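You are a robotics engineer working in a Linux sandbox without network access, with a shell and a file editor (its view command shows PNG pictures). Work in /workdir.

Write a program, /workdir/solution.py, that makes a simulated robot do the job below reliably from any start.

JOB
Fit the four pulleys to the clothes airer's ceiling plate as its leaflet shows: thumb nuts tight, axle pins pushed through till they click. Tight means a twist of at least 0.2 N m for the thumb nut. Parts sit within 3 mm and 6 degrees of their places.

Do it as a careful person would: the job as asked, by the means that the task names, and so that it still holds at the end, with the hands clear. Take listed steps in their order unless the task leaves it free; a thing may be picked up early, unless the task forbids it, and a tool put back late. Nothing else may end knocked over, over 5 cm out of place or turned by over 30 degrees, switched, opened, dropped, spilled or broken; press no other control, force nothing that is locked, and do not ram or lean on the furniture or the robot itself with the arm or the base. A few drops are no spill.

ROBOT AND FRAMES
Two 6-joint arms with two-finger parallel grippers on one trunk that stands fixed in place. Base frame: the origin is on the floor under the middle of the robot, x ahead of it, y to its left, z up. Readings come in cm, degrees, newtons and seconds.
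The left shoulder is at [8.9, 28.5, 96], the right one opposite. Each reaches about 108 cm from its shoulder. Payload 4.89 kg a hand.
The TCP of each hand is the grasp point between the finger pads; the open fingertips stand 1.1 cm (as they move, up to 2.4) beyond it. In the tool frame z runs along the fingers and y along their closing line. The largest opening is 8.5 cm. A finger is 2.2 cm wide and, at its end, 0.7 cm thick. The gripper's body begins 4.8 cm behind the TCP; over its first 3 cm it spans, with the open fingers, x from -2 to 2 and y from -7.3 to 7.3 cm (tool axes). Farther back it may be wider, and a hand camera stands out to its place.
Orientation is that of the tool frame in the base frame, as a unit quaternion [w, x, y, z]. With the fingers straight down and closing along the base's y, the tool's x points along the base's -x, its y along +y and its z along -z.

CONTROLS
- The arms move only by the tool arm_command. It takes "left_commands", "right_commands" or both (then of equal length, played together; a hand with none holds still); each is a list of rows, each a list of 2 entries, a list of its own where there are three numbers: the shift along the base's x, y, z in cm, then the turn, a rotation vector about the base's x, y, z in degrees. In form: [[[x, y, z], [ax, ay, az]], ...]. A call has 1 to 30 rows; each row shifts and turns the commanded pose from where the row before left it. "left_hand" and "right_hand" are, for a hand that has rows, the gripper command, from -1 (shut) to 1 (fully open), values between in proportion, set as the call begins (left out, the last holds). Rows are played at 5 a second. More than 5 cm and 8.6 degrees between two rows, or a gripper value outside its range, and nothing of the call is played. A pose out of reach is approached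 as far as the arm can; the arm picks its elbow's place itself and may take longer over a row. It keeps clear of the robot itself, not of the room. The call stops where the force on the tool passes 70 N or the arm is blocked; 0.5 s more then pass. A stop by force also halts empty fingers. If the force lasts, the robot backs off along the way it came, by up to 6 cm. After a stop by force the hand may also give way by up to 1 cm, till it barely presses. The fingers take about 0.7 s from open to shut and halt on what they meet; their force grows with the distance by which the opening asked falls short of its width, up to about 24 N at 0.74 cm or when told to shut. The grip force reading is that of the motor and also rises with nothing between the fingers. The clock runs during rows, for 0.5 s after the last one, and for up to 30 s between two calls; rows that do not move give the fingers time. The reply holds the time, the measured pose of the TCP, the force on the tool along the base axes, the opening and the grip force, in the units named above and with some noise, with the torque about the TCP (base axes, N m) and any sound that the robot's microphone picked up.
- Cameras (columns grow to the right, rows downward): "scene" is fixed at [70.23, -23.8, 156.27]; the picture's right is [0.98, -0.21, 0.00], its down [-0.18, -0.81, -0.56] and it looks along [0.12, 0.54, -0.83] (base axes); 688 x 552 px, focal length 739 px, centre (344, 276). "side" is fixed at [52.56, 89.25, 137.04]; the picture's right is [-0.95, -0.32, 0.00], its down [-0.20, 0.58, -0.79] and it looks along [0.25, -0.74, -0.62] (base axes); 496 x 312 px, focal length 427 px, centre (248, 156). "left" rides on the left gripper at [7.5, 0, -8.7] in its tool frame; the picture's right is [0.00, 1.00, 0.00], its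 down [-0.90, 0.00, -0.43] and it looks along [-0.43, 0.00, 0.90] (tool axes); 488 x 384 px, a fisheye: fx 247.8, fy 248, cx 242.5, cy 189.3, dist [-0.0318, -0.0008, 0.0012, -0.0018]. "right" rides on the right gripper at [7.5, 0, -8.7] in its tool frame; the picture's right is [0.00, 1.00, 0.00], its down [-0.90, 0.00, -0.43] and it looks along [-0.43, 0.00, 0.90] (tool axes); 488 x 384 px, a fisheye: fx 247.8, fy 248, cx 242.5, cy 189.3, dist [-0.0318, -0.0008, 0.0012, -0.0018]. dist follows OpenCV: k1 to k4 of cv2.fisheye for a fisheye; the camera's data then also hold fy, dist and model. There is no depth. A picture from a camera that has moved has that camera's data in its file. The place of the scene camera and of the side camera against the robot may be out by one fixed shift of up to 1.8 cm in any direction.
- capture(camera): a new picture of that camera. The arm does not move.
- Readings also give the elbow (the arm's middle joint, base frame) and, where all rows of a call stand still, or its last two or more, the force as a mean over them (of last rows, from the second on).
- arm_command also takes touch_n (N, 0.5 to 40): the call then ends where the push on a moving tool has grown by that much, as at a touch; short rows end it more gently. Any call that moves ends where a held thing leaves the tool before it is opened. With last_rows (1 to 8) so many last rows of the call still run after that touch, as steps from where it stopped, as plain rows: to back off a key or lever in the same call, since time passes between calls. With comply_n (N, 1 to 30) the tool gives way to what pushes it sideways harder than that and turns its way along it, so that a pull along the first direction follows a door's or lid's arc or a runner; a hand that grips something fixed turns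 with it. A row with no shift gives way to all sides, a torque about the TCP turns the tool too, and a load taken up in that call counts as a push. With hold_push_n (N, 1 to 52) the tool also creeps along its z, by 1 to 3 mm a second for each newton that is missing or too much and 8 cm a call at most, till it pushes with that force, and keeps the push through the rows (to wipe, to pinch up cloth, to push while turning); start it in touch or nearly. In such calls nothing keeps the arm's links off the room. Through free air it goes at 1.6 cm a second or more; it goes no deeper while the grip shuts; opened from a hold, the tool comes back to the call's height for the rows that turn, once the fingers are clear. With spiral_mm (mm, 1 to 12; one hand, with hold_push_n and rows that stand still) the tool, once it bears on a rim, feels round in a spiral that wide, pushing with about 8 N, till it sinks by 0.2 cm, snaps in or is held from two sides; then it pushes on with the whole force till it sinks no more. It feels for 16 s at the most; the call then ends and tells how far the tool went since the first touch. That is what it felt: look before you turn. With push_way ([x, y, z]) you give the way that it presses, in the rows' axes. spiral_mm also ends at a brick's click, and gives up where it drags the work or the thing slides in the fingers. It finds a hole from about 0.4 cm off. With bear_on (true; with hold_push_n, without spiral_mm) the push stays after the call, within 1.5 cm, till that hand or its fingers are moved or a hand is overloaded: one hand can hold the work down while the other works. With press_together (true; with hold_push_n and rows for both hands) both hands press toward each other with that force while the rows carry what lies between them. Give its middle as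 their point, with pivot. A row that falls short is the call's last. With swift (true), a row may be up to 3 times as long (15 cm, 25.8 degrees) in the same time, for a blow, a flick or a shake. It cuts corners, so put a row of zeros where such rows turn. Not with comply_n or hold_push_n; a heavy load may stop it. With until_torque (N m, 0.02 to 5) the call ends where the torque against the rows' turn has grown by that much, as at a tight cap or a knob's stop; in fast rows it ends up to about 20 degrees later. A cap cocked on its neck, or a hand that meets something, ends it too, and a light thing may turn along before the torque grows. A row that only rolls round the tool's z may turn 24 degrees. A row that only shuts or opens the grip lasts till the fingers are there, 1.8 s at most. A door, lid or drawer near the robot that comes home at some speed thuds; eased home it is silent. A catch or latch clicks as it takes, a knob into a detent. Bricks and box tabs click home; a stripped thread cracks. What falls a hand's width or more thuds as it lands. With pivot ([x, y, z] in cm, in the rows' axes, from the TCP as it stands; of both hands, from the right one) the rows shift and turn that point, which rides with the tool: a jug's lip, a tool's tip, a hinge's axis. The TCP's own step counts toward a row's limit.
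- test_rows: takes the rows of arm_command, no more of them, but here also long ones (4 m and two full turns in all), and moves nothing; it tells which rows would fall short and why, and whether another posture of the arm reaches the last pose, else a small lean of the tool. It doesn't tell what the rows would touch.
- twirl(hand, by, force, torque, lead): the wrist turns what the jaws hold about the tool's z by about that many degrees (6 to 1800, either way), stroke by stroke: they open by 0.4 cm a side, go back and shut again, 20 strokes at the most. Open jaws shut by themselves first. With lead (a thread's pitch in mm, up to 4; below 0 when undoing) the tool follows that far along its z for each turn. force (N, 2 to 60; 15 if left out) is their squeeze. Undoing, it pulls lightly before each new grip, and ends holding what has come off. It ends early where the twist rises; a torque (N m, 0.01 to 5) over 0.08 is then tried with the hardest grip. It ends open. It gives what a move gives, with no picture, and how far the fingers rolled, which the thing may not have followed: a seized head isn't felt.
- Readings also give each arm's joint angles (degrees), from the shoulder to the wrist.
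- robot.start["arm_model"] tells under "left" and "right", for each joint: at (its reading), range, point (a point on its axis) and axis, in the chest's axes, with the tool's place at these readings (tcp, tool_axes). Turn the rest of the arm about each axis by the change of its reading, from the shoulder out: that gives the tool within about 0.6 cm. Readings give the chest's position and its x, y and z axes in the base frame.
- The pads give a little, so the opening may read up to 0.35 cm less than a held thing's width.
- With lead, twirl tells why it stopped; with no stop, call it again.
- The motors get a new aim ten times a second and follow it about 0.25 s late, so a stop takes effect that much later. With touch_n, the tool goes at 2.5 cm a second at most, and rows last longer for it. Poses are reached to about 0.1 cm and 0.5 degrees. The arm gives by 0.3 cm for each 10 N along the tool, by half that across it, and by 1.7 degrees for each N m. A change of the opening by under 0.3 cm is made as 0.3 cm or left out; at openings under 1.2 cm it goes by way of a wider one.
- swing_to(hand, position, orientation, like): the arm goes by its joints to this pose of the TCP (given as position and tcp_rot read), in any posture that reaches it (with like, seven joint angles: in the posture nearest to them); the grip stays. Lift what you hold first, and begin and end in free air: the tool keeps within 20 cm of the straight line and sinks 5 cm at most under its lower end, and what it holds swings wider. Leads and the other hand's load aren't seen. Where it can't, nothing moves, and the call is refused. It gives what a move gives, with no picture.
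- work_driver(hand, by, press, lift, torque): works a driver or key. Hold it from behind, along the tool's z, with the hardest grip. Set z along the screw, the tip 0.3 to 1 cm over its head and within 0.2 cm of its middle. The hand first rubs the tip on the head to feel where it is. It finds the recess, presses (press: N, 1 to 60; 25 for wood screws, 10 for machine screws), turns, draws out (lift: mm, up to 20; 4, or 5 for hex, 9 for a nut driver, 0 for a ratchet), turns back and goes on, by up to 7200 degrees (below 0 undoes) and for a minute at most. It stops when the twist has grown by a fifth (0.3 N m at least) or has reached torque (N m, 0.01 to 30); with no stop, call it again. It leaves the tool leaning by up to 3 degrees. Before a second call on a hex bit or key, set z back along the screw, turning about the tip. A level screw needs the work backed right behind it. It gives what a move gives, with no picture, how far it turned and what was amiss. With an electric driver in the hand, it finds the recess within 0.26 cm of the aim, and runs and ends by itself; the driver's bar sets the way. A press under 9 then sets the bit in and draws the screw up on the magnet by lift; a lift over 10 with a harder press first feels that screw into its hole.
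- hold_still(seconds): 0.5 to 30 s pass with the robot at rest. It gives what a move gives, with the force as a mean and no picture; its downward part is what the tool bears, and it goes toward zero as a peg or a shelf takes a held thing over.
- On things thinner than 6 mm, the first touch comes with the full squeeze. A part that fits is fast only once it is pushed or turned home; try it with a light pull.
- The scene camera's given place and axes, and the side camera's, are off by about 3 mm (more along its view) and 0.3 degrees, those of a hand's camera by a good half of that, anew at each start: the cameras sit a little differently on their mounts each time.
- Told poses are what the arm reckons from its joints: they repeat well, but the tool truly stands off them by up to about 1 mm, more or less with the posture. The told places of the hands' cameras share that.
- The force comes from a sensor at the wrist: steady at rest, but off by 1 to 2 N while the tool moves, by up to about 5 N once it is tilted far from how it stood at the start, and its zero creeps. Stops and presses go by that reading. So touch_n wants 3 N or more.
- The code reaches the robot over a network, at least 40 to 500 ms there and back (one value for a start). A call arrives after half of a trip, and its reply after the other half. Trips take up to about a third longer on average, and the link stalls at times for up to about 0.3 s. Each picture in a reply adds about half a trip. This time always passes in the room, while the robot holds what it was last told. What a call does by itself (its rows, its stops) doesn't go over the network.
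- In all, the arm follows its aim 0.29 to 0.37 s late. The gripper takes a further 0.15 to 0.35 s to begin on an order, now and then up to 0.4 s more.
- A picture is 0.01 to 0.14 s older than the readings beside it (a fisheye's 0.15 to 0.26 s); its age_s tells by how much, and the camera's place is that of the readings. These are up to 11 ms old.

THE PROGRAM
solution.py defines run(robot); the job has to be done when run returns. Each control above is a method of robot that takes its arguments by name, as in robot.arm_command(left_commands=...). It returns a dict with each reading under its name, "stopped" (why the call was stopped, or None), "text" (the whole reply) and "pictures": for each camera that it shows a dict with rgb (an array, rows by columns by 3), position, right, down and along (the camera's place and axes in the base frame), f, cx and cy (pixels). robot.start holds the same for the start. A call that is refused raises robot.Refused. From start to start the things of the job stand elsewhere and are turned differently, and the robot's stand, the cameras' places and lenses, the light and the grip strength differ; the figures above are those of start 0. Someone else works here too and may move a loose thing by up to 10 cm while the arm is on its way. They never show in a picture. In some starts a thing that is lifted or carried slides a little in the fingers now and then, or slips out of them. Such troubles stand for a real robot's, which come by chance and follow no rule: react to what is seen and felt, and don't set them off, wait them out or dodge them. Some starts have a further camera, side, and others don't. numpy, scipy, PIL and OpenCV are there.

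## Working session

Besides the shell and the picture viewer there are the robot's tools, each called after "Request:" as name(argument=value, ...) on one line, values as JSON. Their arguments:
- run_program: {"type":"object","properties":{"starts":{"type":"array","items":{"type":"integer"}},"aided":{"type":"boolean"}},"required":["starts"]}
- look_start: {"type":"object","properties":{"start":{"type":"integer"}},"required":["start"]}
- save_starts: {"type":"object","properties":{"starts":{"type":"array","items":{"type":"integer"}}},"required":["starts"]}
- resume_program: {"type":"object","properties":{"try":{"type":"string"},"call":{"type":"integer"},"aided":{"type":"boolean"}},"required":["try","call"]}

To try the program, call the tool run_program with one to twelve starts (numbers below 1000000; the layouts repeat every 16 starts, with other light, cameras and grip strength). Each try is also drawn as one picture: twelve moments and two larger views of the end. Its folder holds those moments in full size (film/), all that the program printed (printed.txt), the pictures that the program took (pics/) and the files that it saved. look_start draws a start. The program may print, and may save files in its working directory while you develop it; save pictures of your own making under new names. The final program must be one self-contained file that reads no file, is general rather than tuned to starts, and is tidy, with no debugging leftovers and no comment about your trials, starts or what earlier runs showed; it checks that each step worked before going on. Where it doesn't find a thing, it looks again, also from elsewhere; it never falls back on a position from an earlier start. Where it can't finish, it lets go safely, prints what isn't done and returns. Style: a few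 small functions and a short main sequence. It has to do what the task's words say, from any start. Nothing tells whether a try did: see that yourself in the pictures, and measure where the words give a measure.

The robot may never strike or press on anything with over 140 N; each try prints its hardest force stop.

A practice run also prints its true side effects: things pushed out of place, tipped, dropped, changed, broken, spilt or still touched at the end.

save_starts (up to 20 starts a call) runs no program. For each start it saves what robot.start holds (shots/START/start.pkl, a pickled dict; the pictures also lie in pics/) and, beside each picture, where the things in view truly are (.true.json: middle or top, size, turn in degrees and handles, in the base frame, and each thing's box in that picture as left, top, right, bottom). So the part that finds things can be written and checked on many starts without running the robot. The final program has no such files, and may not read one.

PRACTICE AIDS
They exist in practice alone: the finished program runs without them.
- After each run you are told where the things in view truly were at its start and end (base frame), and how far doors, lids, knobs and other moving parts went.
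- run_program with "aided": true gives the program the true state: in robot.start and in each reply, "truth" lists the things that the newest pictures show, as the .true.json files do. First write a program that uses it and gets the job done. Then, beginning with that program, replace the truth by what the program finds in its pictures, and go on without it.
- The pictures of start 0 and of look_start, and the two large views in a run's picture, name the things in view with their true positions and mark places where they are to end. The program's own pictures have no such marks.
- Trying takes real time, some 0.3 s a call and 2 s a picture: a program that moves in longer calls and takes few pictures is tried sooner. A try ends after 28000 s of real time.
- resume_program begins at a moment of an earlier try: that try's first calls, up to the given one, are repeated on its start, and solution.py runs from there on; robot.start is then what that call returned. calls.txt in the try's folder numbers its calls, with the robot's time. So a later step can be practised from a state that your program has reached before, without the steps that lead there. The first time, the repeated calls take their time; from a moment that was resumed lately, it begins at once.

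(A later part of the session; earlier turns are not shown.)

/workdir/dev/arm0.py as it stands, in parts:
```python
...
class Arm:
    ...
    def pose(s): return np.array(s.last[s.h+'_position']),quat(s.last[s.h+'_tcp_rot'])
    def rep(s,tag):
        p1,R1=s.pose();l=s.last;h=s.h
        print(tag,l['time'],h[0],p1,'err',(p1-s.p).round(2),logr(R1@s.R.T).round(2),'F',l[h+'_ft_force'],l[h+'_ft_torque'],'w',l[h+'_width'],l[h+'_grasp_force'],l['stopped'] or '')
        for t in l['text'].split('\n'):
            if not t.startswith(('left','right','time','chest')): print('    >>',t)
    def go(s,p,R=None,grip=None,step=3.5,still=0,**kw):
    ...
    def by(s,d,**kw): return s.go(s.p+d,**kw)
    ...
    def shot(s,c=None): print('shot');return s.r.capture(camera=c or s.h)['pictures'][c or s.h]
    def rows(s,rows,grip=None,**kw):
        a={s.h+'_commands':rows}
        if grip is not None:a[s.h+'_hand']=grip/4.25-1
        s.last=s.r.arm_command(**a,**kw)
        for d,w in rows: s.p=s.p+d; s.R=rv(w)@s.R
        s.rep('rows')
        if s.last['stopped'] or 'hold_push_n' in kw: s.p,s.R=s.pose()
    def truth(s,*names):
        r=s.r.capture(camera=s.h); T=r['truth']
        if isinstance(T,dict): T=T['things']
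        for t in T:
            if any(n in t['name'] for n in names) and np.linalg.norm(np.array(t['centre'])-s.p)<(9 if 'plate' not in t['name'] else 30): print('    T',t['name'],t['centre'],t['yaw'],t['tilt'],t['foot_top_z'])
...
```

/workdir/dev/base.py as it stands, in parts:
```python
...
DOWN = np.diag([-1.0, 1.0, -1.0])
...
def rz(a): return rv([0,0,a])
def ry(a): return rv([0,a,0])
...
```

```bash
cd /workdir; for r in 006; do echo == $r; sed -n '/^def run/,$p' runs/${r}_start0/solution.py; cut -c1-300 runs/${r}_start0/printed.txt | head -60; done
```

```text
== 006
def run(robot):
    L=Arm(robot,'left')
    YR=rz(3);Y=np.array([77.6,37.1,72.4]);C=Y+YR@[-2.475,0,0];S=np.array([79.7,37.2,72.4])
    L.go(C+[0,0,8],YR@DOWN);L.go(C+[0,0,7.0],still=2);L.shot()
    L.go(C+[0,0,3.5],step=.2,touch_n=3);L.truth('wheel','yoke')
    L.rows([Z]*3,grip=4.8);L.p,L.R=L.pose();L.by([0,0,5]);L.truth('wheel','yoke')
    L.go(S+[0,0,8],rz(100)@DOWN,grip=3.6);L.go(S+[0,0,3.25],step=1.5,touch_n=5)
    for k in range(4):
        L.rows([Z]*3+[[[0,0,-.1*12/360],[0,0,-12]]]*22,grip=0,until_torque=.1)
        st=L.last['stopped'];L.truth('nut','plate')
        if st:break
        L.rows([Z]*3+[[[0,0,0],[0,0,22]]]*12,grip=3.6)
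    L.by([0,0,-.3],still=2)
    for k in range(12):
        L.rows([[[0,0,0],[0,0,-1.5]]]*2+[Z]*2)
        if abs(L.last['left_ft_torque'][2])>.33:break
    L.truth('nut','plate')
    L.rows([Z]*3,grip=3.6);L.p,L.R=L.pose()
    L.by([0,0,6]);L.go(L.p,DOWN);L.truth('nut','plate','yoke','wheel')
    P=np.array([65.53,37.0,73.5]);PR=rz(2);G=P+PR@[-1.9,0,0]
    L.go(G+[0,0,7],PR@DOWN,grip=1.8);L.go(G+[0,0,3.4],still=2);L.shot();L.go(G+[0,0,1.3],step=.1,touch_n=3);L.shot()
    L.by([0,0,.15],still=1);L.rows([Z]*4,grip=0);L.shot();L.by([0,0,4]);L.truth('pin')
go 195.5 l [75.06 36.94 80.45] err [-0.07 -0.03  0.05] [-0.35  0.11 -0.02] F [0.1, -0.2, -0.1] [0.03, 0.0, 0.01] w 3.72 23.9 
go 197.3 l [75.12 36.98 79.45] err [-0.01  0.01  0.05] [-0.35  0.22 -0.02] F [0.3, 0.3, 0.5] [-0.05, 0.03, 0.0] w 3.72 23.6 
shot
go 202.6 l [75.1  36.98 76.35] err [-0.03  0.01  0.45] [-0.35  0.22 -0.02] F [0.1, 0.5, 1.0] [-0.06, -0.02, -0.01] w 3.72 24.4 stopped in row 18 (left hand): the force on the tool changed by as much as was asked; the commanded pose now lies on the row's line, as far along as the tool got
    >> stopped in row 18 (left hand): the force on the tool changed by as much as was asked; the commanded pose now lies on the row's line, as far along as the tool got
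    T pulley yoke [77.5, 37.1, 74.1] -87.0 90 [72.4, 75.8]
    T pulley wheel [75.0, 36.9, 74.9] -87.0 89 [73.0, 76.8]
rows 205.1 l [75.1  36.98 76.34] err [ 0.    0.   -0.01] [0. 0. 0.] F [0.3, 0.1, 0.3] [-0.01, 0.03, 0.01] w 4.84 0.0 
go 206.6 l [75.1  36.96 81.3 ] err [ 0.   -0.02 -0.04] [ 0.   -0.11  0.  ] F [0.2, -0.1, 0.0] [0.01, 0.0, -0.01] w 4.84 0.1 
    T pulley yoke [77.5, 37.1, 74.1] -87.0 90 [72.4, 75.8]
    T pulley wheel [74.9, 36.9, 74.9] -87.0 90 [73.0, 76.8]
go 211.0 l [79.61 37.23 80.43] err [-0.09  0.03  0.03] [-0.26  0.22  0.3 ] F [-0.1, 0.0, 0.1] [-0.01, -0.03, 0.0] w 3.64 0.1 
go 214.1 l [79.67 37.22 75.64] err [-0.03  0.02 -0.01] [-0.26  0.22  0.23] F [-0.5, 0.1, 0.4] [-0.03, -0.08, 0.01] w 3.64 0.0 
rows 221.5 l [79.69 37.25 75.59] err [-0.01  0.05  0.01] [-0.16  0.32  0.21] F [0.1, -0.1, -2.0] [0.01, -0.06, -0.02] w 2.52 23.4 
    T ceiling plate [78.3, 26.3, 72.9] -85.0 0 [72.0, 73.9]
    T thumb nut [79.7, 37.2, 73.5] 120.0 0 [72.8, 74.2]
rows 227.4 l [79.68 37.27 75.66] err [-0.02  0.07  0.08] [0.12 0.5  0.23] F [-0.2, 0.2, 0.1] [-0.03, -0.04, 0.01] w 3.64 0.0 
rows 235.0 l [79.64 37.24 75.6 ] err [-0.06  0.04  0.1 ] [-0.23 -0.03  0.1 ] F [0.4, 0.5, 0.0] [-0.06, -0.02, 0.01] w 2.56 23.4 
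    T ceiling plate [78.3, 26.3, 72.9] -85.0 0 [72.0, 73.9]
    T thumb nut [79.7, 37.2, 73.4] -144.0 0 [72.7, 74.1]
rows 241.1 l [79.66 37.23 75.65] err [-0.04  0.03  0.15] [ 0.15  0.18 -0.02] F [-0.1, 0.1, 0.2] [-0.01, -0.02, 0.0] w 3.56 0.0 
rows 244.8 l [79.65 37.23 75.64] err [-0.05  0.03  0.21] [   0.13    0.38 -177.11] F [-0.1, 0.4, 0.2] [-0.04, -0.03, 0.0] w 2.56 24.1 stopped in row 12 (left hand): the torque grew by the amount asked; the commanded pose is now the measured one
    >> stopped in row 12 (left hand): the torque grew by the amount asked; the commanded pose is now the measured one
    T ceiling plate [78.3, 26.3, 72.9] -85.0 0 [72.0, 73.9]
    T thumb nut [79.7, 37.2, 73.4] 128.0 0 [72.7, 74.1]
go 247.2 l [79.65 37.23 75.64] err [0.  0.  0.3] [ 0.02 -0.11  0.34] F [-2.0, 0.1, 6.3] [-0.02, 0.01, 0.06] w 2.56 22.6 
rows 249.2 l [79.65 37.23 75.64] err [0.  0.  0.3] [0.   0.01 0.66] F [-2.0, 0.0, 6.3] [0.02, 0.02, 0.14] w 2.56 23.9 
rows 251.1 l [79.66 37.24 75.62] err [0.01 0.01 0.28] [-0.1  -0.12  0.89] F [-1.3, 0.1, 6.1] [0.08, 0.07, 0.15] w 2.56 23.4 
rows 253.1 l [79.68 37.24 75.59] err [0.03 0.01 0.25] [-0.09 -0.22  0.67] F [-1.2, 0.3, 5.9] [-0.05, 0.03, 0.15] w 2.56 23.7 
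rows 254.9 l [79.7  37.25 75.59] err [0.05 0.02 0.25] [0.01 0.02 0.68] F [-0.5, -0.5, 3.3] [0.07, -0.01, 0.12] w 2.6 23.5 
rows 256.9 l [79.66 37.25 75.57] err [0.01 0.02 0.23] [ 0.02 -0.2   0.58] F [-1.6, -0.2, 4.0] [0.06, -0.01, 0.1] w 2.6 23.7 
rows 258.8 l [79.69 37.25 75.55] err [0.04 0.02 0.21] [-0.09 -0.2   0.72] F [-0.9, 0.0, 4.3] [-0.01, -0.03, 0.12] w 2.6 23.5 
rows 260.8 l [79.65 37.25 75.54] err [0.   0.02 0.2 ] [ 0.02 -0.19  0.51] F [-1.4, -0.1, 4.2] [0.0, 0.02, 0.07] w 2.6 24.0 
rows 262.7 l [79.69 37.23 75.5 ] err [0.04 0.   0.16] [-0.09 -0.18  0.18] F [-0.6, 0.1, 3.8] [0.0, 0.01, 0.06] w 2.56 23.9 
rows 264.7 l [79.65 37.24 75.49] err [0.   0.01 0.15] [-0.11 -0.4   0.66] F [1.1, -0.3, 3.6] [0.02, -0.02, 0.02] w 2.56 24.0 
rows 266.6 l [79.67 37.23 75.47] err [0.02 0.   0.13] [-0.08 -0.05  0.33] F [-0.1, -0.3, 3.0] [0.07, -0.01, -0.03] w 2.52 23.6 
rows 268.5 l [79.67 37.23 75.46] err [0.02 0.   0.12] [ 0.03 -0.06  0.56] F [0.7, 0.2, 2.0] [0.05, 0.0, 0.11] w 2.52 23.7 
rows 270.5 l [79.67 37.23 75.45] err [0.02 0.   0.11] [-0.08 -0.04  0.79] F [-0.7, -0.2, 3.4] [0.09, -0.06, 0.16] w 2.52 24.0 
    T ceiling plate [78.3, 26.3, 72.9] -85.0 0 [72.0, 73.9]
    T thumb nut [79.7, 37.2, 73.4] 122.0 0 [72.7, 74.1]
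rows 273.3 l [79.68 37.23 75.36] err [0.03 0.   0.02] [-0.07 -0.04  0.09] F [0.1, -0.3, 0.0] [0.04, 0.0, 0.01] w 3.64 0.1 
go 274.8 l [79.63 37.24 81.29] err [-0.05  0.01 -0.07] [-0.   -0.    0.11] F [0.0, 0.2, -0.2] [-0.04, 0.0, 0.0] w 3.64 0.1 
go 276.5 l [79.64 37.22 81.32] err [-0.04 -0.01 -0.04] [ 0.11 -0.23  0.11] F [0.2, 0.1, 0.2] [-0.02, 0.01, 0.0] w 3.64 0.0 
    T ceiling plate [78.3, 26.3, 72.9] -85.0 0 [72.0, 73.9]
    T pulley yoke [77.5, 37.1, 74.1] -87.0 90 [72.4, 75.8]
    T pulley wheel [75.0, 36.9, 74.9] -87.0 90 [73.0, 76.8]
    T thumb nut [79.7, 37.2, 73.4] 121.0 0 [72.7, 74.1]
go 279.2 l [63.55 36.93 80.49] err [-0.08 -0.   -0.01] [ 0.35 -0.11  0.18] F [0.0, 0.2, -0.1] [-0.04, -0.01, 0.01] w 1.83 0.1 
go 281.3 l [63.59 36.89 76.87] err [-0.04 -0.04 -0.03] [0.34 0.12 0.18] F [0.0, 0.0, 0.2] [-0.01, -0.01, 0.01] w 1.83 0.1 
shot
go 286.9 l [63.58 36.91 75.26] err [-0.05 -0.02  0.46] [0.34 0.12 0.18] F [-0.5, 0.0, 0.3] [0.01, -0.09, 0.01] w 1.83 0.0 stopped in row 19 (left hand): the force on the tool changed by as much as was asked; the commanded pose now lies on the row's line, as far along as the tool got
    >> stopped in row 19 (left hand): the force on the tool changed by as much as was asked; the commanded pose now lies on the row's line, as far along as the tool got
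shot
go 289.0 l [63.6  36.89 75.38] err [ 0.02 -0.02 -0.03] [0. 0. 0.] F [-0.2, -0.2, 0.2] [0.03, -0.06, 0.0] w 1.83 0.1 
rows 291.4 l [63.6  36.88 75.4 ] err [ 0.02 -0.03 -0.01] [0. 0. 0.] F [-0.1, -0.4, 0.8] [0.01, -0.05, 0.0] w 1.36 23.6 
shot
go 293.6 l [63.57 36.9  79.45] err [-0.01 -0.01  0.04] [0. 0. 0.] F [0.2, 0.1, -0.3] [-0.03, 0.02, 0.0] w 1.36 23.9 
    T axle pin [65.3, 37.0, 77.5] -88.0 90 [76.8, 78.2]
    T axle pin [65.6, 32.0, 73.5] -88.0 90 [72.8, 74.2]
```

```bash
cd /workdir; cat > dev/e6.py <<'EOF'
def tr(robot,name,near):
    T=robot.capture(camera='left')['truth']
    if isinstance(T,dict): T=T['things']
    T=[t for t in T if name in t['name']]
    t=min(T,key=lambda t:np.linalg.norm(np.array(t['centre'])-near)); return np.array(t['centre']),t['yaw']
def run(robot):
    L=Arm(robot,'left');Rt=Arm(robot,'right')
    YR=rz(3);C=np.array([75.0,37.05,74.9]);a=YR[:,0];b=YR[:,1]
    H=np.array([78.3,26.3,72.4])+rz(5)@[-1,-5,0]; HR=rz(40)@ry(-22)@DOWN; H=H-2.4*HR[:,2]
    Rt.go(H+[0,0,8],HR,grip=0);Rt.go(H+[0,0,.7]);Rt.by([0,0,-1.5],step=.2,touch_n=4)
    Rt.rows([Z]*8,hold_push_n=45,push_way=[0,0,-1],bear_on=True)
    T=C-5.5*a+[0,0,1.92]
    L.go(T+[0,0,3],YR@DOWN);L.go(T,still=2);L.shot()
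    F0=np.array(L.last['left_mean force'])
    click=False
    for k in range(22):
        F=np.array(L.last['left_mean force'])-F0
        if -F@a>17:break
        d=.2*a+.7*(b*(F@b)/27+np.array([0,0,F[2]/22]))
        L.by(d,step=.1,still=3);print(k,'Fm',(np.array(L.last['left_mean force'])-F0)@YR,'adv',(L.pose()[0]-T)@YR)
        if k%3==2:L.truth('pin','plate','wheel')
        if 'click' in L.last['text']:click=True;break
    L.truth('pin','plate','wheel')
    L.rows([Z]*3,grip=2.4);L.p,L.R=L.pose();L.by([0,0,6]);L.truth('pin','plate','wheel','yoke')
    yc,yy=tr(robot,'yoke',C);pc,_=tr(robot,'pin',C);YR=rz(yy+90);a=YR[:,0];C=yc-2.475*a;C[2]=74.9
    back=(pc-C)@a-2.1;print('head back',back)
    SR=YR@ry(-8)@rz(-90)@DOWN
    mid=C+a*(back+1.05)/2+[0,0,.25];w=1.05-back
    T=mid-2.2*SR[:,2]
    L.go(T+[0,0,5],SR,grip=w+1.0);L.shot();L.go(T,step=.5,touch_n=4);L.shot()
    for ww in (w+.2,w-.3,w-.7,w-1.2,0):
        L.rows([Z]*5,grip=ww);L.truth('pin','plate')
    L.rows([Z]*4,grip=w+1);L.by([0,0,5]);L.truth('pin','plate','wheel','yoke')
    S,_=tr(robot,'nut',C+4.6*a);S[2]=75.2
    L.go(S+[0,0,5],rz(60)@DOWN,grip=3.6);L.go(S,step=1.,touch_n=4)
    L.rows([Z]*4,grip=0);L.truth('nut')
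    L.rows([[[0,0,0],[0,0,-4]]]*12,until_torque=.22);L.truth('nut','plate')
    L.rows([[[0,0,0],[0,0,-4]]]*12,until_torque=.15);L.truth('nut','plate')
    L.rows([Z]*3,grip=3.6);L.p,L.R=L.pose();L.go(L.p,rz(60)@DOWN)
    L.last=robot.twirl(hand='left',by=60,force=40,torque=.3,lead=1.0);L.p,L.R=L.pose();L.rep('twirl');L.truth('nut','plate')
    L.last=robot.twirl(hand='left',by=60,force=40,torque=.4,lead=1.0);L.p,L.R=L.pose();L.rep('twirl');L.truth('nut','plate')
    L.by([0,0,6]);Rt.p,Rt.R=Rt.pose();Rt.by([0,0,8])
EOF
cat dev/base.py dev/arm0.py dev/e6.py > solution.py
```

```text
(no output)
```

Request:
resume_program(try="runs/006_start0", call=149, aided=true)

```text
start 0: the program ran to its end; ended at 456 s after 76 calls; force stops 0; side effects: none; picture: runs/010_start0/film.png
truly, at the start (base frame, cm): ceiling plate middle [78.5, 26.3, 72.9], turned -86.0 degrees; pulley yoke middle [93.1, 42.5, 73.7], turned -67.0 degrees; pulley wheel middle [69.9, 47.8, 74.4], turned -92.0 degrees; pulley yoke middle [94.8, 31.6, 73.7], turned -120.0 degrees; pulley wheel middle [74.9, 47.6, 74.4], turned -92.0 degrees; pulley yoke middle [93.7, 24.6, 73.7], turned -96.0 degrees; pulley wheel middle [79.9, 47.4, 74.4], turned -92.0 degrees; pulley yoke middle [97.0, 17.8, 73.7], turned -110.0 degrees; pulley wheel middle [84.9, 47.3, 74.4], turned -92.0 degrees; thumb nut middle [88.0, 10.5, 72.7], turned 164.0 degrees; axle pin middle [65.4, 37.0, 73.5], turned -88.0 degrees; thumb nut middle [102.0, 10.6, 72.7], turned -117.0 degrees; axle pin middle [65.5, 32.0, 73.5], turned -88.0 degrees; thumb nut middle [69.7, 6.0, 72.7], turned -36.0 degrees; axle pin middle [65.7, 27.0, 73.5], turned -88.0 degrees; thumb nut middle [75.6, 6.5, 72.7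], turned 133.0 degrees
truly, at the end (base frame, cm): ceiling plate middle [78.8, 26.3, 72.9], turned -89.0 degrees; pulley yoke middle [78.7, 37.1, 74.1], turned -90.0 degrees; pulley wheel middle [69.9, 47.8, 74.4], turned -92.0 degrees; pulley yoke middle [94.8, 31.6, 73.7], turned -120.0 degrees; pulley wheel middle [74.9, 47.6, 74.4], turned -92.0 degrees; pulley yoke middle [93.7, 24.6, 73.7], turned -96.0 degrees; pulley wheel middle [79.9, 47.4, 74.4], turned -92.0 degrees; pulley yoke middle [97.0, 17.8, 73.7], turned -110.0 degrees; pulley wheel middle [76.3, 37.1, 74.9], turned -90.0 degrees; thumb nut middle [88.0, 10.5, 72.7], turned 164.0 degrees; axle pin middle [75.8, 37.2, 75.0], turned -90.0 degrees; thumb nut middle [102.0, 10.6, 72.7], turned -117.0 degrees; axle pin middle [65.6, 32.0, 73.5], turned -88.0 degrees; thumb nut middle [69.7, 6.0, 72.7], turned -36.0 degrees; axle pin middle [65.7, 27.0, 73.5], turned -88.0 degrees; thumb nut middle [80.8, 37.1, 73.4], turned 117.0 degrees
6.4, 37.2, 74.9] -89.0 90 [73.1, 76.8]
    T axle pin [75.9, 37.1, 75.0] -89.0 90 [74.3, 75.7]
go 419.1 l [81.21 37.16 80.25] err [ 0.21 -0.04  0.05] [0.26 0.02 0.51] F [0.1, -0.2, 0.2] [0.02, -0.01, 0.01] w 3.56 0.2 
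go 422.1 l [81.26 37.21 75.33] err [0.26 0.01 0.13] [0.26 0.02 0.41] F [0.4, 0.0, 0.4] [0.0, 0.05, 0.0] w 3.56 0.0 
rows 424.6 l [80.99 37.29 75.34] err [-0.01  0.09  0.14] [0.44 0.39 0.41] F [-6.8, 2.1, 2.6] [0.13, 0.22, 0.02] w 2.6 23.7 
    T thumb nut [81.0, 37.2, 73.4] 119.0 0 [72.7, 74.1]
rows 427.9 l [81.1  37.35 75.21] err [0.1  0.15 0.01] [ 0.61 -0.29 29.47] F [-0.1, 0.1, 0.1] [0.05, 0.02, -0.07] w 2.52 24.2 stopped in row 7 (left hand): the torque grew by the amount asked; the commanded pose is now the measured one
    >> stopped in row 7 (left hand): the torque grew by the amount asked; the commanded pose is now the measured one
    T ceiling plate [79.1, 26.3, 72.9] -88.0 0 [72.0, 73.9]
    T thumb nut [81.0, 37.2, 73.4] 119.0 0 [72.7, 74.1]
rows 429.9 l [81.08 37.34 75.2 ] err [-0.02 -0.01 -0.01] [-0.01 -0.12 47.85] F [-1.3, -0.3, 0.3] [0.03, -0.05, -0.06] w 2.52 24.0 stopped in row 2 (left hand): the torque grew by the amount asked; the commanded pose is now the measured one
    >> stopped in row 2 (left hand): the torque grew by the amount asked; the commanded pose is now the measured one
    T ceiling plate [79.1, 26.3, 72.9] -88.0 0 [72.0, 73.9]
    T thumb nut [81.0, 37.2, 73.4] 119.0 0 [72.7, 74.1]
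rows 432.8 l [81.09 37.39 75.21] err [0.01 0.05 0.01] [ 0.04 -0.11  0.15] F [-0.4, -0.2, 0.3] [0.01, -0.07, 0.0] w 3.64 0.1 
go 434.6 l [81.05 37.38 75.23] err [-0.04 -0.01  0.02] [-0.21  0.14  0.  ] F [-0.5, 0.0, 0.3] [-0.01, -0.08, 0.01] w 3.64 0.1 
twirl 442.9 l [81.11 37.27 75.23] err [0. 0. 0.] [0. 0. 0.] F [0.0, -0.1, 0.0] [0.01, -0.01, 0.01] w 3.88 0.1 
    >> fingers rolled: 60.0
    >> strokes: 1
    T ceiling plate [79.1, 26.3, 72.9] -88.0 0 [72.0, 73.9]
    T thumb nut [80.9, 37.2, 73.4] 119.0 0 [72.7, 74.1]
twirl 451.7 l [81.03 37.08 75.24] err [0. 0. 0.] [0. 0. 0.] F [-0.3, -0.3, 0.1] [0.04, -0.05, 0.01] w 3.88 0.1 
    >> fingers rolled: 60.0
    >> strokes: 1
    T ceiling plate [79.1, 26.3, 72.9] -88.0 0 [72.0, 73.9]
    T thumb nut [80.9, 37.2, 73.4] 118.0 0 [72.7, 74.1]
go 453.8 l [81.01 37.08 81.22] err [-0.02  0.   -0.02] [0. 0. 0.] F [0.0, 0.0, -0.1] [-0.02, -0.01, 0.01] w 3.88 0.0 
go 455.6 r [77.06 20.67 80.11] err [ 0.04  0.03 -2.9 ] [-0.18  0.56 -0.11] F [-0.3, 0.3, 0.2] [-0.06, -0.03, -0.03] w 0.0 19.5
```

```bash
cd /workdir; cut -c1-220 runs/010_start0/printed.txt | grep -v '>> stopped' | head -150
```

```text
go 296.9 r [77.02 20.73 82.52] err [-0.03  0.08 -0.11] [-0.21  0.07  0.13] F [-0.5, 0.2, 1.6] [-0.09, -0.03, -0.03] w 0.0 19.4 
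go 298.6 r [77.05 20.64 75.32] err [-0.   -0.01 -0.01] [-0.   -0.09  0.03] F [-0.4, 0.7, 0.9] [-0.12, -0.02, -0.04] w 0.0 19.9 
go 300.5 r [77.05 20.65 75.03] err [-0.  -0.   1.2] [-0.   -0.09  0.03] F [-0.7, 0.7, 1.4] [-0.11, -0.1, -0.05] w 0.0 14.0 stopped in row 5 (right hand): the force on the tool changed by as much as was asked; the command
rows 303.2 r [77.02 20.64 75.01] err [-0.03 -0.01 -0.02] [ 0.18 -0.56  0.11] F [-11.4, -7.9, 45.4] [-0.35, 0.23, -0.06] w 0.0 14.1 
go 305.7 l [69.47 36.72 79.83] err [-0.04 -0.04  0.01] [-0.11 -0.   -0.14] F [-0.5, 0.1, 0.0] [-0.02, -0.07, 0.01] w 1.36 23.6 
go 307.4 l [69.47 36.68 76.79] err [-0.04 -0.08 -0.03] [-0.11 -0.   -0.14] F [0.4, 0.1, -0.1] [-0.02, 0.03, 0.01] w 1.36 24.0 
shot
go 310.3 l [69.74 36.75 76.81] err [ 0.03 -0.02 -0.01] [-0.11 -0.   -0.14] F [-0.2, 0.0, 0.4] [-0.01, -0.03, 0.0] w 1.36 23.6 
0 Fm [-0.65377697 -0.24612126  0.44      ] adv [ 0.23150786 -0.02430173 -0.01      ]
go 312.6 l [69.94 36.73 76.85] err [ 0.03 -0.05  0.02] [-0.11 -0.   -0.14] F [-0.2, -0.3, -0.4] [0.03, -0.04, 0.01] w 1.36 23.9 
1 Fm [-0.60698565 -0.30865583  0.05      ] adv [ 0.43018705 -0.05474151  0.03      ]
go 314.9 l [70.06 36.74 76.86] err [-0.05 -0.04  0.02] [-0.11 -0.   -0.14] F [-0.4, 0.0, -0.3] [-0.01, -0.05, 0.01] w 1.36 23.7 
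2 Fm [-0.8540687  -0.05537739  0.07      ] adv [ 0.55054595 -0.05103553  0.04      ]
    T ceiling plate [78.3, 26.3, 72.9] -85.0 0 [72.0, 73.9]
    T pulley wheel [75.0, 36.9, 74.9] -87.0 90 [73.0, 76.8]
    T axle pin [71.8, 36.8, 74.9] -87.0 90 [74.2, 75.6]
    T axle pin [65.6, 32.0, 73.5] -88.0 90 [72.8, 74.2]
go 317.9 l [70.32 36.7  76.78] err [ 0.01 -0.09 -0.06] [-0.11 -0.   -0.14] F [-0.3, -0.1, 0.0] [0.01, -0.05, 0.01] w 1.36 24.0 
3 Fm [-0.98860078 -0.13845037  0.23      ] adv [ 0.80809619 -0.10458806 -0.04      ]
go 320.2 l [70.57 36.7  76.87] err [ 0.06 -0.1   0.02] [-0.11 -0.   -0.14] F [-0.3, 0.0, -0.4] [-0.01, -0.05, 0.01] w 1.36 24.0 
4 Fm [-0.66014221  0.01456914 -0.05      ] adv [ 1.05775358 -0.11767205  0.05      ]
go 322.5 l [70.71 36.73 76.84] err [ 0.   -0.08 -0.  ] [-0.11 -0.12 -0.14] F [-0.4, -0.1, 1.5] [-0.01, -0.12, 0.01] w 1.36 24.3 
5 Fm [-0.96862819 -0.13949709  1.66      ] adv [ 1.19913179 -0.0950402   0.02      ]
    T ceiling plate [78.3, 26.3, 72.9] -85.0 0 [72.0, 73.9]
    T pulley wheel [75.0, 36.9, 74.9] -87.0 90 [73.0, 76.8]
    T axle pin [72.5, 36.8, 74.9] -87.0 91 [74.2, 75.6]
    T axle pin [65.6, 32.0, 73.5] -88.0 90 [72.8, 74.2]
go 325.5 l [70.96 36.73 76.85] err [ 0.05 -0.08 -0.05] [-0.11 -0.   -0.14] F [-0.2, 0.1, -0.5] [-0.02, -0.03, 0.0] w 1.36 24.3 
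6 Fm [-0.69276036  0.15647071  0.        ] adv [ 1.44878917 -0.10812419  0.03      ]
go 327.9 l [71.07 36.74 76.89] err [-0.04 -0.09 -0.01] [-0.    0.11 -0.02] F [-3.5, 2.3, 0.4] [0.07, 0.01, 0.11] w 1.36 23.9 
7 Fm [-3.72064503  2.37798246  0.59      ] adv [ 1.55916178 -0.10389485  0.07      ]
go 330.2 l [71.25 36.77 76.87] err [-0.05 -0.13 -0.05] [-0.12  0.23 -0.25] F [-5.2, 0.4, 0.9] [0.03, 0.0, 0.04] w 1.36 23.9 
8 Fm [-5.58242403  0.67308394  1.        ] adv [ 1.74048518 -0.08335643  0.05      ]
    T ceiling plate [78.3, 26.3, 72.9] -85.0 0 [72.0, 73.9]
    T pulley wheel [75.0, 36.9, 74.9] -86.0 88 [73.0, 76.9]
    T axle pin [73.0, 36.8, 75.0] -87.0 90 [74.3, 75.7]
    T axle pin [65.6, 32.0, 73.5] -88.0 90 [72.8, 74.2]
go 333.2 l [71.54 36.76 76.88] err [ 0.04 -0.17 -0.07] [-0.12  0.11 -0.25] F [-2.6, 0.9, -0.6] [-0.04, 0.01, 0.04] w 1.36 24.4 
9 Fm [-2.92510767  0.93436883 -0.04      ] adv [ 2.02956438 -0.10852016  0.06      ]
go 335.5 l [71.75 36.78 76.88] err [ 0.05 -0.18 -0.07] [-0.12  0.11 -0.25] F [-2.5, 0.6, -0.8] [-0.01, 0.02, 0.04] w 1.36 24.0 
10 Fm [-2.89087698  0.63216317 -0.28      ] adv [ 2.2403233  -0.09953812  0.06      ]
go 337.9 l [71.85 36.81 76.89] err [-0.05 -0.18 -0.05] [-0.12  0.23 -0.25] F [-5.4, 0.5, 0.5] [0.01, 0.08, 0.03] w 1.36 23.9 
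11 Fm [-5.85048392  0.71717353  0.77      ] adv [ 2.34175634 -0.07481283  0.07      ]
    T ceiling plate [78.3, 26.3, 72.9] -85.0 0 [72.0, 73.9]
    T pulley wheel [75.2, 36.9, 74.9] -87.0 90 [73.0, 76.9]
    T axle pin [73.6, 36.9, 75.0] -87.0 91 [74.3, 75.7]
    T axle pin [65.6, 32.0, 73.5] -88.0 90 [72.8, 74.2]
go 340.9 l [71.99 36.84 76.91] err [-0.11 -0.18 -0.05] [-0.12  0.34 -0.25] F [-6.7, 0.2, -1.0] [0.0, 0.11, 0.01] w 1.36 23.7 
12 Fm [-6.82731601 -0.34315617 -0.83      ] adv [ 2.48313455 -0.05218097  0.09      ]
go 343.2 l [72.21 36.87 76.89] err [-0.09 -0.15 -0.04] [-0.12  0.34 -0.14] F [-9.3, 0.9, 1.4] [0.0, 0.07, 0.05] w 1.36 23.4 
13 Fm [-9.58858347  1.23351818  1.47      ] adv [ 2.70440313 -0.033736    0.07      ]
go 345.5 l [72.39 36.91 76.9 ] err [-0.11 -0.15 -0.08] [-0.24  0.57 -0.25] F [-9.1, -1.1, -0.8] [-0.06, 0.11, -0.02] w 1.36 24.0 
14 Fm [-9.48777252 -0.66435883 -0.66      ] adv [ 2.88624988 -0.00321129  0.08      ]
    T ceiling plate [78.6, 26.3, 72.9] -86.0 0 [72.0, 73.9]
    T pulley wheel [75.6, 37.0, 74.9] -87.0 90 [73.0, 76.9]
    T axle pin [74.1, 37.0, 75.0] -87.0 90 [74.3, 75.7]
go 348.6 l [72.59 36.92 76.9 ] err [-0.11 -0.14 -0.06] [-0.13  0.46 -0.25] F [-10.3, -0.5, 0.9] [0.02, 0.11, 0.0] w 1.36 24.4 
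15 Fm [-10.85863917  -0.07180114   1.39      ] adv [ 3.08649915 -0.00369218  0.08      ]
go 350.9 l [72.69 36.94 76.91] err [-0.21 -0.12 -0.09] [-0.01  0.57 -0.14] F [-10.8, 1.5, -0.4] [0.03, 0.14, 0.06] w 1.36 24.1 
16 Fm [-11.08560844   1.90278362  -0.09      ] adv [3.18740882 0.01104681 0.09      ]
go 353.2 l [72.88 36.97 76.89] err [-0.21 -0.15 -0.11] [-0.13  0.57 -0.25] F [-10.9, -0.2, -0.2] [-0.02, 0.2, 0.0] w 1.36 23.7 
17 Fm [-11.50517403   0.20241168  -0.19      ] adv [3.37871851 0.03106186 0.07      ]
    T ceiling plate [78.8, 26.3, 72.9] -87.0 0 [72.0, 73.9]
    T pulley wheel [76.0, 37.1, 74.9] -88.0 90 [73.0, 76.9]
    T axle pin [74.6, 37.0, 75.0] -87.0 90 [74.3, 75.7]
go 356.1 l [73.12 36.99 76.92] err [-0.17 -0.15 -0.08] [-0.13  0.57 -0.36] F [-11.9, -0.6, -0.6] [-0.02, 0.19, -0.02] w 1.36 24.4 
18 Fm [-12.31136223  -0.08579066  -0.14      ] adv [3.61943632 0.03847383 0.1       ]
go 358.4 l [73.34 37.03 76.92] err [-0.15 -0.12 -0.07] [-0.13  0.68 -0.36] F [-13.4, -0.7, 0.0] [0.01, 0.19, -0.03] w 1.36 23.7 
19 Fm [-14.18407552   0.1024776    0.48      ] adv [3.84122825 0.0669051  0.1       ]
go 360.8 l [73.65 37.01 76.92] err [-0.04 -0.15 -0.09] [-0.12  0.34 -0.25] F [-7.9, 1.0, -0.2] [0.01, 0.12, 0.0] w 1.36 23.7 
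20 Fm [-8.48808247  1.59641975 -0.13      ] adv [4.14975669 0.03070836 0.1       ]
    T ceiling plate [79.1, 26.3, 72.9] -88.0 0 [72.0, 73.9]
    T pulley wheel [76.4, 37.1, 74.9] -89.0 90 [73.0, 76.8]
    T axle pin [75.4, 37.1, 75.0] -87.0 90 [74.3, 75.7]
go 363.8 l [73.93 37.04 76.92] err [ 0.04 -0.17 -0.08] [-0.24  0.34 -0.25] F [-7.8, -1.1, -0.2] [-0.04, 0.08, -0.06] w 1.36 23.9 
21 Fm [-8.21214351 -0.78128033  0.16      ] adv [4.43094304 0.04601318 0.1       ]
    T ceiling plate [79.1, 26.3, 72.9] -88.0 0 [72.0, 73.9]
    T pulley wheel [76.4, 37.1, 74.9] -89.0 90 [73.1, 76.8]
    T axle pin [75.7, 37.1, 75.0] -87.0 90 [74.3, 75.7]
rows 367.8 l [73.94 37.06 76.92] err [ 0.05 -0.15 -0.08] [-0.12  0.34 -0.25] F [-0.1, -0.1, -0.1] [0.0, -0.03, 0.01] w 2.37 0.2 
go 369.3 l [74.1  37.05 83.01] err [ 0.16 -0.01  0.09] [-0.1  -0.57  0.46] F [-0.1, -0.2, -0.2] [0.02, -0.03, 0.01] w 2.37 0.1 
    T ceiling plate [79.1, 26.3, 72.9] -88.0 0 [72.0, 73.9]
    T pulley wheel [76.4, 37.2, 74.9] -89.0 90 [73.1, 76.8]
    T axle pin [75.7, 37.1, 75.0] -89.0 90 [74.3, 75.7]
head back -2.7262730956285286
go 375.0 l [75.33 37.18 82.38] err [0.15 0.04 0.05] [-0.25 -0.11  0.2 ] F [-0.4, 0.3, 0.3] [-0.06, -0.06, 0.01] w 4.76 0.1 
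shot
go 378.9 l [75.34 37.22 77.44] err [0.16 0.08 0.11] [-0.33 -0.03  0.2 ] F [0.1, 0.0, 0.0] [0.0, -0.01, 0.02] w 4.76 0.1 
shot
rows 382.1 l [75.29 37.18 77.41] err [0.11 0.04 0.08] [-0.33  0.13  0.2 ] F [-3.3, 0.1, 0.4] [0.02, -0.01, 0.01] w 4.05 1.3 
    T ceiling plate [79.1, 26.3, 72.9] -88.0 0 [72.0, 73.9]
    T axle pin [75.7, 37.1, 75.0] -89.0 91 [74.3, 75.7]
rows 385.4 l [75.27 37.2  77.37] err [0.09 0.06 0.04] [-0.32  0.29  0.03] F [-3.7, -0.8, 0.3] [0.0, 0.08, -0.02] w 3.77 5.4 
    >> heard: snap
    T ceiling plate [79.1, 26.3, 72.9] -88.0 0 [72.0, 73.9]
    T axle pin [75.8, 37.1, 75.0] -89.0 91 [74.2, 75.7]
rows 392.9 l [75.32 37.21 77.41] err [0.14 0.07 0.08] [-0.32  0.29  0.03] F [-1.1, 2.3, 0.4] [0.01, 0.1, 0.02] w 3.64 11.9 
    T ceiling plate [79.1, 26.3, 72.9] -88.0 0 [72.0, 73.9]
    T axle pin [75.9, 37.1, 75.0] -89.0 90 [74.3, 75.7]
rows 400.5 l [75.32 37.21 77.42] err [0.14 0.07 0.09] [-0.24  0.21  0.12] F [-0.6, 2.4, 0.5] [0.01, 0.21, 0.0] w 3.64 22.4 
    T ceiling plate [79.1, 26.3, 72.9] -88.0 0 [72.0, 73.9]
    T axle pin [75.9, 37.1, 75.0] -89.0 90 [74.3, 75.7]
rows 408.0 l [75.32 37.21 77.42] err [0.14 0.07 0.09] [-0.32  0.13  0.03] F [-0.5, 2.4, 0.4] [0.01, 0.23, -0.01] w 3.64 23.3 
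    T ceiling plate [79.1, 26.3, 72.9] -88.0 0 [72.0, 73.9]
    T axle pin [75.9, 37.1, 75.0] -89.0 90 [74.3, 75.7]
rows 411.0 l [75.35 37.16 77.42] err [0.17 0.02 0.09] [-0.32  0.13  0.03] F [-0.7, 0.1, 0.1] [-0.03, -0.1, 0.02] w 4.76 0.0 
go 412.5 l [75.3  37.21 82.39] err [0.12 0.07 0.06] [-0.15 -0.03  0.04] F [-0.3, -0.1, -0.7] [0.01, -0.07, 0.02] w 4.76 0.0 
    T ceiling plate [79.1, 26.3, 72.9] -88.0 0 [72.0, 73.9]
    T pulley yoke [78.8, 37.2, 74.1] -89.0 90 [72.4, 75.8]
    T pulley wheel [76.4, 37.2, 74.9] -89.0 90 [73.1, 76.8]
    T axle pin [75.9, 37.1, 75.0] -89.0 90 [74.3, 75.7]
go 419.1 l [81.21 37.16 80.25] err [ 0.21 -0.04  0.05] [0.26 0.02 0.51] F [0.1, -0.2, 0.2] [0.02, -0.01, 0.01] w 3.56 0.2 
go 422.1 l [81.26 37.21 75.33] err [0.26 0.01 0.13] [0.26 0.02 0.41] F [0.4, 0.0, 0.4] [0.0, 0.05, 0.0] w 3.56 0.0 
rows 424.6 l [80.99 37.29 75.34] err [-0.01  0.09  0.14] [0.44 0.39 0.41] F [-6.8, 2.1, 2.6] [0.13, 0.22, 0.02] w 2.6 23.7 
    T thumb nut [81.0, 37.2, 73.4] 119.0 0 [72.7, 74.1]
rows 427.9 l [81.1  37.35 75.21] err [0.1  0.15 0.01] [ 0.61 -0.29 29.47] F [-0.1, 0.1, 0.1] [0.05, 0.02, -0.07] w 2.52 24.2 stopped in row 7 (left hand): the torque grew by the amount asked; the commanded pose is now th
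    T ceiling plate [79.1, 26.3, 72.9] -88.0 0 [72.0, 73.9]
    T thumb nut [81.0, 37.2, 73.4] 119.0 0 [72.7, 74.1]
rows 429.9 l [81.08 37.34 75.2 ] err [-0.02 -0.01 -0.01] [-0.01 -0.12 47.85] F [-1.3, -0.3, 0.3] [0.03, -0.05, -0.06] w 2.52 24.0 stopped in row 2 (left hand): the torque grew by the amount asked; the commanded pose is n
    T ceiling plate [79.1, 26.3, 72.9] -88.0 0 [72.0, 73.9]
    T thumb nut [81.0, 37.2, 73.4] 119.0 0 [72.7, 74.1]
rows 432.8 l [81.09 37.39 75.21] err [0.01 0.05 0.01] [ 0.04 -0.11  0.15] F [-0.4, -0.2, 0.3] [0.01, -0.07, 0.0] w 3.64 0.1 
go 434.6 l [81.05 37.38 75.23] err [-0.04 -0.01  0.02] [-0.21  0.14  0.  ] F [-0.5, 0.0, 0.3] [-0.01, -0.08, 0.01] w 3.64 0.1 
twirl 442.9 l [81.11 37.27 75.23] err [0. 0. 0.] [0. 0. 0.] F [0.0, -0.1, 0.0] [0.01, -0.01, 0.01] w 3.88 0.1 
    >> fingers rolled: 60.0
    >> strokes: 1
    T ceiling plate [79.1, 26.3, 72.9] -88.0 0 [72.0, 73.9]
    T thumb nut [80.9, 37.2, 73.4] 119.0 0 [72.7, 74.1]
twirl 451.7 l [81.03 37.08 75.24] err [0. 0. 0.] [0. 0. 0.] F [-0.3, -0.3, 0.1] [0.04, -0.05, 0.01] w 3.88 0.1 
    >> fingers rolled: 60.0
    >> strokes: 1
    T ceiling plate [79.1, 26.3, 72.9] -88.0 0 [72.0, 73.9]
    T thumb nut [80.9, 37.2, 73.4] 118.0 0 [72.7, 74.1]
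go 453.8 l [81.01 37.08 81.22] err [-0.02  0.   -0.02] [0. 0. 0.] F [0.0, 0.0, -0.1] [-0.02, -0.01, 0.01] w 3.88 0.0 
go 455.6 r [77.06 20.67 80.11] err [ 0.04  0.03 -2.9 ] [-0.18  0.56 -0.11] F [-0.3, 0.3, 0.2] [-0.06, -0.03, -0.03] w 0.0 19.5 
```

View /workdir/runs/010_start0/film.png

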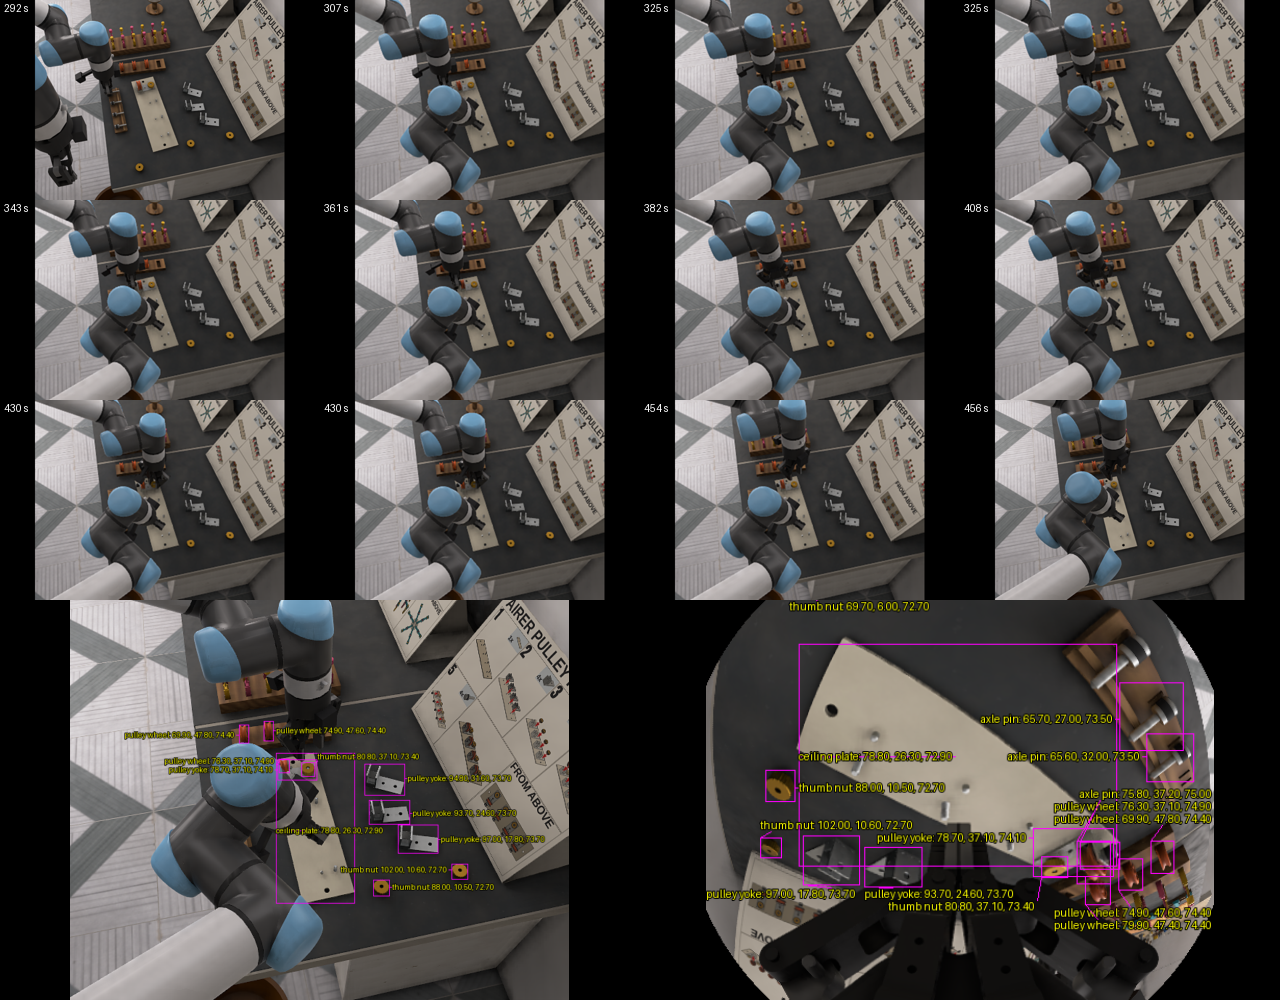

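```bash
cd /workdir; tail -32 runs/010_start0/calls.txt | tr '\n' ';'; cat > dev/e7.py <<'EOF'
def run(robot):
    L=Arm(robot,'left');Rt=Arm(robot,'right')
    S=np.array([80.95,37.22,75.2])
    L.go(S,rz(100)@DOWN,grip=3.6)
    L.rows([Z]*4,grip=0);L.truth('nut')
    L.rows([[[0,0,0],[0,0,20]]]*3);L.truth('nut','plate')
    for th in (.06,.1,.15,.2,.25,.3):
        print('TH',th)
        L.rows([Z]*3,grip=3.6);L.rows([Z]*5,grip=0)
        L.rows([[[0,0,0],[0,0,-2.5]]]*(28 if th<.08 else 16),until_torque=th);L.truth('nut','plate')
    for sp,th in ((8,.25),(8,.3),(8,.36),(22,.3),(22,.4),(22,.5)):
        print('SP',sp,th)
        L.rows([Z]*3,grip=3.6);L.go(S,rz(100)@DOWN);L.rows([Z]*5,grip=0)
        L.rows([[[0,0,0],[0,0,-sp]]]*(8 if sp<10 else 5),until_torque=th);L.truth('nut','plate')
    L.rows([Z]*3,grip=3.6)
    L.by([0,0,6]);Rt.p,Rt.R=Rt.pose();Rt.by([0,0,8])
EOF
cat dev/base.py dev/arm0.py dev/e7.py > solution.py
```

```text
194 378.9 s arm_command;195 379.4 s capture;196 382.1 s arm_command;197 382.6 s capture;198 385.4 s arm_command;199 385.8 s capture;200 392.9 s arm_command;201 393.4 s capture;202 400.5 s arm_command;203 400.9 s capture;204 408.0 s arm_command;205 408.5 s capture;206 411.0 s arm_command;207 412.5 s arm_command;208 413.1 s capture;209 413.9 s capture;210 419.1 s arm_command;211 422.1 s arm_command;212 424.6 s arm_command;213 425.0 s capture;214 427.9 s arm_command;215 428.4 s capture;216 429.9 s arm_command;217 430.3 s capture;218 432.8 s arm_command;219 434.6 s arm_command;220 442.9 s twirl;221 443.4 s capture;222 451.7 s twirl;223 452.1 s capture;224 453.8 s arm_command;225 455.6 s arm_command;
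```

Request:
resume_program(try="runs/010_start0", call=219, aided=true)

```text
start 0: the program ran to its end; ended at 558 s after 62 calls; force stops 0; side effects: none; picture: runs/011_start0/film.png
truly, at the start (base frame, cm): ceiling plate middle [78.5, 26.3, 72.9], turned -86.0 degrees; pulley yoke middle [93.1, 42.5, 73.7], turned -67.0 degrees; pulley wheel middle [69.9, 47.8, 74.4], turned -92.0 degrees; pulley yoke middle [94.8, 31.6, 73.7], turned -120.0 degrees; pulley wheel middle [74.9, 47.6, 74.4], turned -92.0 degrees; pulley yoke middle [93.7, 24.6, 73.7], turned -96.0 degrees; pulley wheel middle [79.9, 47.4, 74.4], turned -92.0 degrees; pulley yoke middle [97.0, 17.8, 73.7], turned -110.0 degrees; pulley wheel middle [84.9, 47.3, 74.4], turned -92.0 degrees; thumb nut middle [88.0, 10.5, 72.7], turned 164.0 degrees; axle pin middle [65.4, 37.0, 73.5], turned -88.0 degrees; thumb nut middle [102.0, 10.6, 72.7], turned -117.0 degrees; axle pin middle [65.5, 32.0, 73.5], turned -88.0 degrees; thumb nut middle [69.7, 6.0, 72.7], turned -36.0 degrees; axle pin middle [65.7, 27.0, 73.5], turned -88.0 degrees; thumb nut middle [75.6, 6.5, 72.7], turned 133.0 degrees
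truly, at the end (base frame, cm): ceiling plate middle [78.8, 26.3, 72.9], turned -89.0 degrees; pulley yoke middle [78.7, 37.1, 74.1], turned -90.0 degrees; pulley wheel middle [69.9, 47.8, 74.4], turned -92.0 degrees; pulley yoke middle [94.8, 31.6, 73.7], turned -120.0 degrees; pulley wheel middle [74.9, 47.6, 74.4], turned -92.0 degrees; pulley yoke middle [93.7, 24.6, 73.7], turned -96.0 degrees; pulley wheel middle [79.9, 47.4, 74.4], turned -92.0 degrees; pulley yoke middle [97.0, 17.8, 73.7], turned -110.0 degrees; pulley wheel middle [76.2, 37.2, 74.9], turned -91.0 degrees; thumb nut middle [88.0, 10.5, 72.7], turned 164.0 degrees; axle pin middle [75.6, 37.2, 75.0], turned -91.0 degrees; thumb nut middle [102.0, 10.6, 72.7], turned -117.0 degrees; axle pin middle [65.6, 32.0, 73.5], turned -88.0 degrees; thumb nut middle [69.7, 6.0, 72.7], turned -36.0 degrees; axle pin middle [65.7, 27.0, 73.5], turned -88.0 degrees; thumb nut middle [80.9, 37.1, 73.4], turned 117.0 degrees
73.34] F [-2.8, 1.5, 2.4] [0.06, 0.04, -0.07] w 2.56 23.5 stopped in row 3 (left hand): the torque grew by the amount asked; the commanded pose is now the measured one
    >> stopped in row 3 (left hand): the torque grew by the amount asked; the commanded pose is now the measured one
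    T ceiling plate [79.1, 26.3, 72.9] -88.0 0 [72.0, 73.9]
    T thumb nut [80.9, 37.2, 73.4] 118.0 0 [72.7, 74.1]
SP 22 0.4
rows 535.7 l [80.96 37.16 75.26] err [ 0.04 -0.02  0.07] [-0.1  -0.06  0.26] F [0.4, -1.8, 2.7] [0.01, 0.03, 0.04] w 3.56 0.2 
go 537.8 l [80.97 37.28 75.25] err [0.02 0.06 0.05] [-0.01  0.16  0.23] F [1.0, 1.2, 3.5] [0.01, 0.03, -0.04] w 3.56 0.0 
rows 540.6 l [80.92 37.18 75.26] err [-0.03 -0.04  0.06] [-0.06 -0.25  0.71] F [-0.1, 1.0, 5.3] [0.02, -0.02, 0.07] w 2.52 23.6 
rows 542.2 l [80.89 37.17 75.24] err [-0.06 -0.05  0.04] [-0.26 -0.1  72.42] F [-0.9, 2.1, 2.3] [0.1, -0.09, -0.05] w 2.6 23.7 stopped in row 3 (left hand): the torque grew by the amount asked; the commanded pose is now the measured one
    >> stopped in row 3 (left hand): the torque grew by the amount asked; the commanded pose is now the measured one
    T ceiling plate [79.1, 26.3, 72.9] -88.0 0 [72.0, 73.9]
    T thumb nut [80.9, 37.2, 73.4] 118.0 0 [72.7, 74.1]
SP 22 0.5
rows 545.1 l [80.96 37.15 75.12] err [ 0.07 -0.02 -0.12] [-0.43  0.27  0.67] F [1.7, -0.8, 0.5] [-0.02, -0.05, 0.03] w 3.6 0.1 
go 547.2 l [81.01 37.27 75.25] err [0.06 0.05 0.05] [-0.16 -0.01  1.03] F [0.2, 3.4, 5.1] [0.05, 0.1, -0.09] w 3.56 0.1 
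rows 549.9 l [80.94 37.18 75.3 ] err [-0.01 -0.04  0.1 ] [-0.07 -0.09  1.2 ] F [-1.2, 1.7, 5.4] [0.01, 0.03, 0.01] w 2.52 23.6 
rows 551.7 l [80.85 37.07 75.18] err [-0.1  -0.15 -0.02] [-0.55  0.79 72.77] F [-0.6, 1.0, 3.1] [0.01, 0.1, -0.08] w 2.56 23.9 stopped in row 3 (left hand): the torque grew by the amount asked; the commanded pose is now the measured one
    >> stopped in row 3 (left hand): the torque grew by the amount asked; the commanded pose is now the measured one
    T ceiling plate [79.1, 26.4, 72.9] -88.0 0 [72.0, 73.9]
    T thumb nut [81.0, 37.2, 73.4] 118.0 0 [72.7, 74.1]
rows 554.4 l [80.96 37.02 75.04] err [ 0.11 -0.05 -0.14] [-0.04 -0.16  0.32] F [2.2, -0.1, -0.4] [-0.06, -0.12, 0.06] w 3.6 0.0 
go 555.9 l [80.82 37.08 81.05] err [-0.03  0.01 -0.13] [ 0.06 -0.1   0.32] F [-0.1, 0.4, 0.1] [-0.06, -0.04, 0.01] w 3.56 0.0 
go 557.6 r [77.07 20.67 80.1 ] err [-0.44 -0.11 -2.91] [-0.73  1.6   0.08] F [-0.2, 0.3, 0.3] [-0.05, -0.02, -0.06] w 0.0 19.8
```

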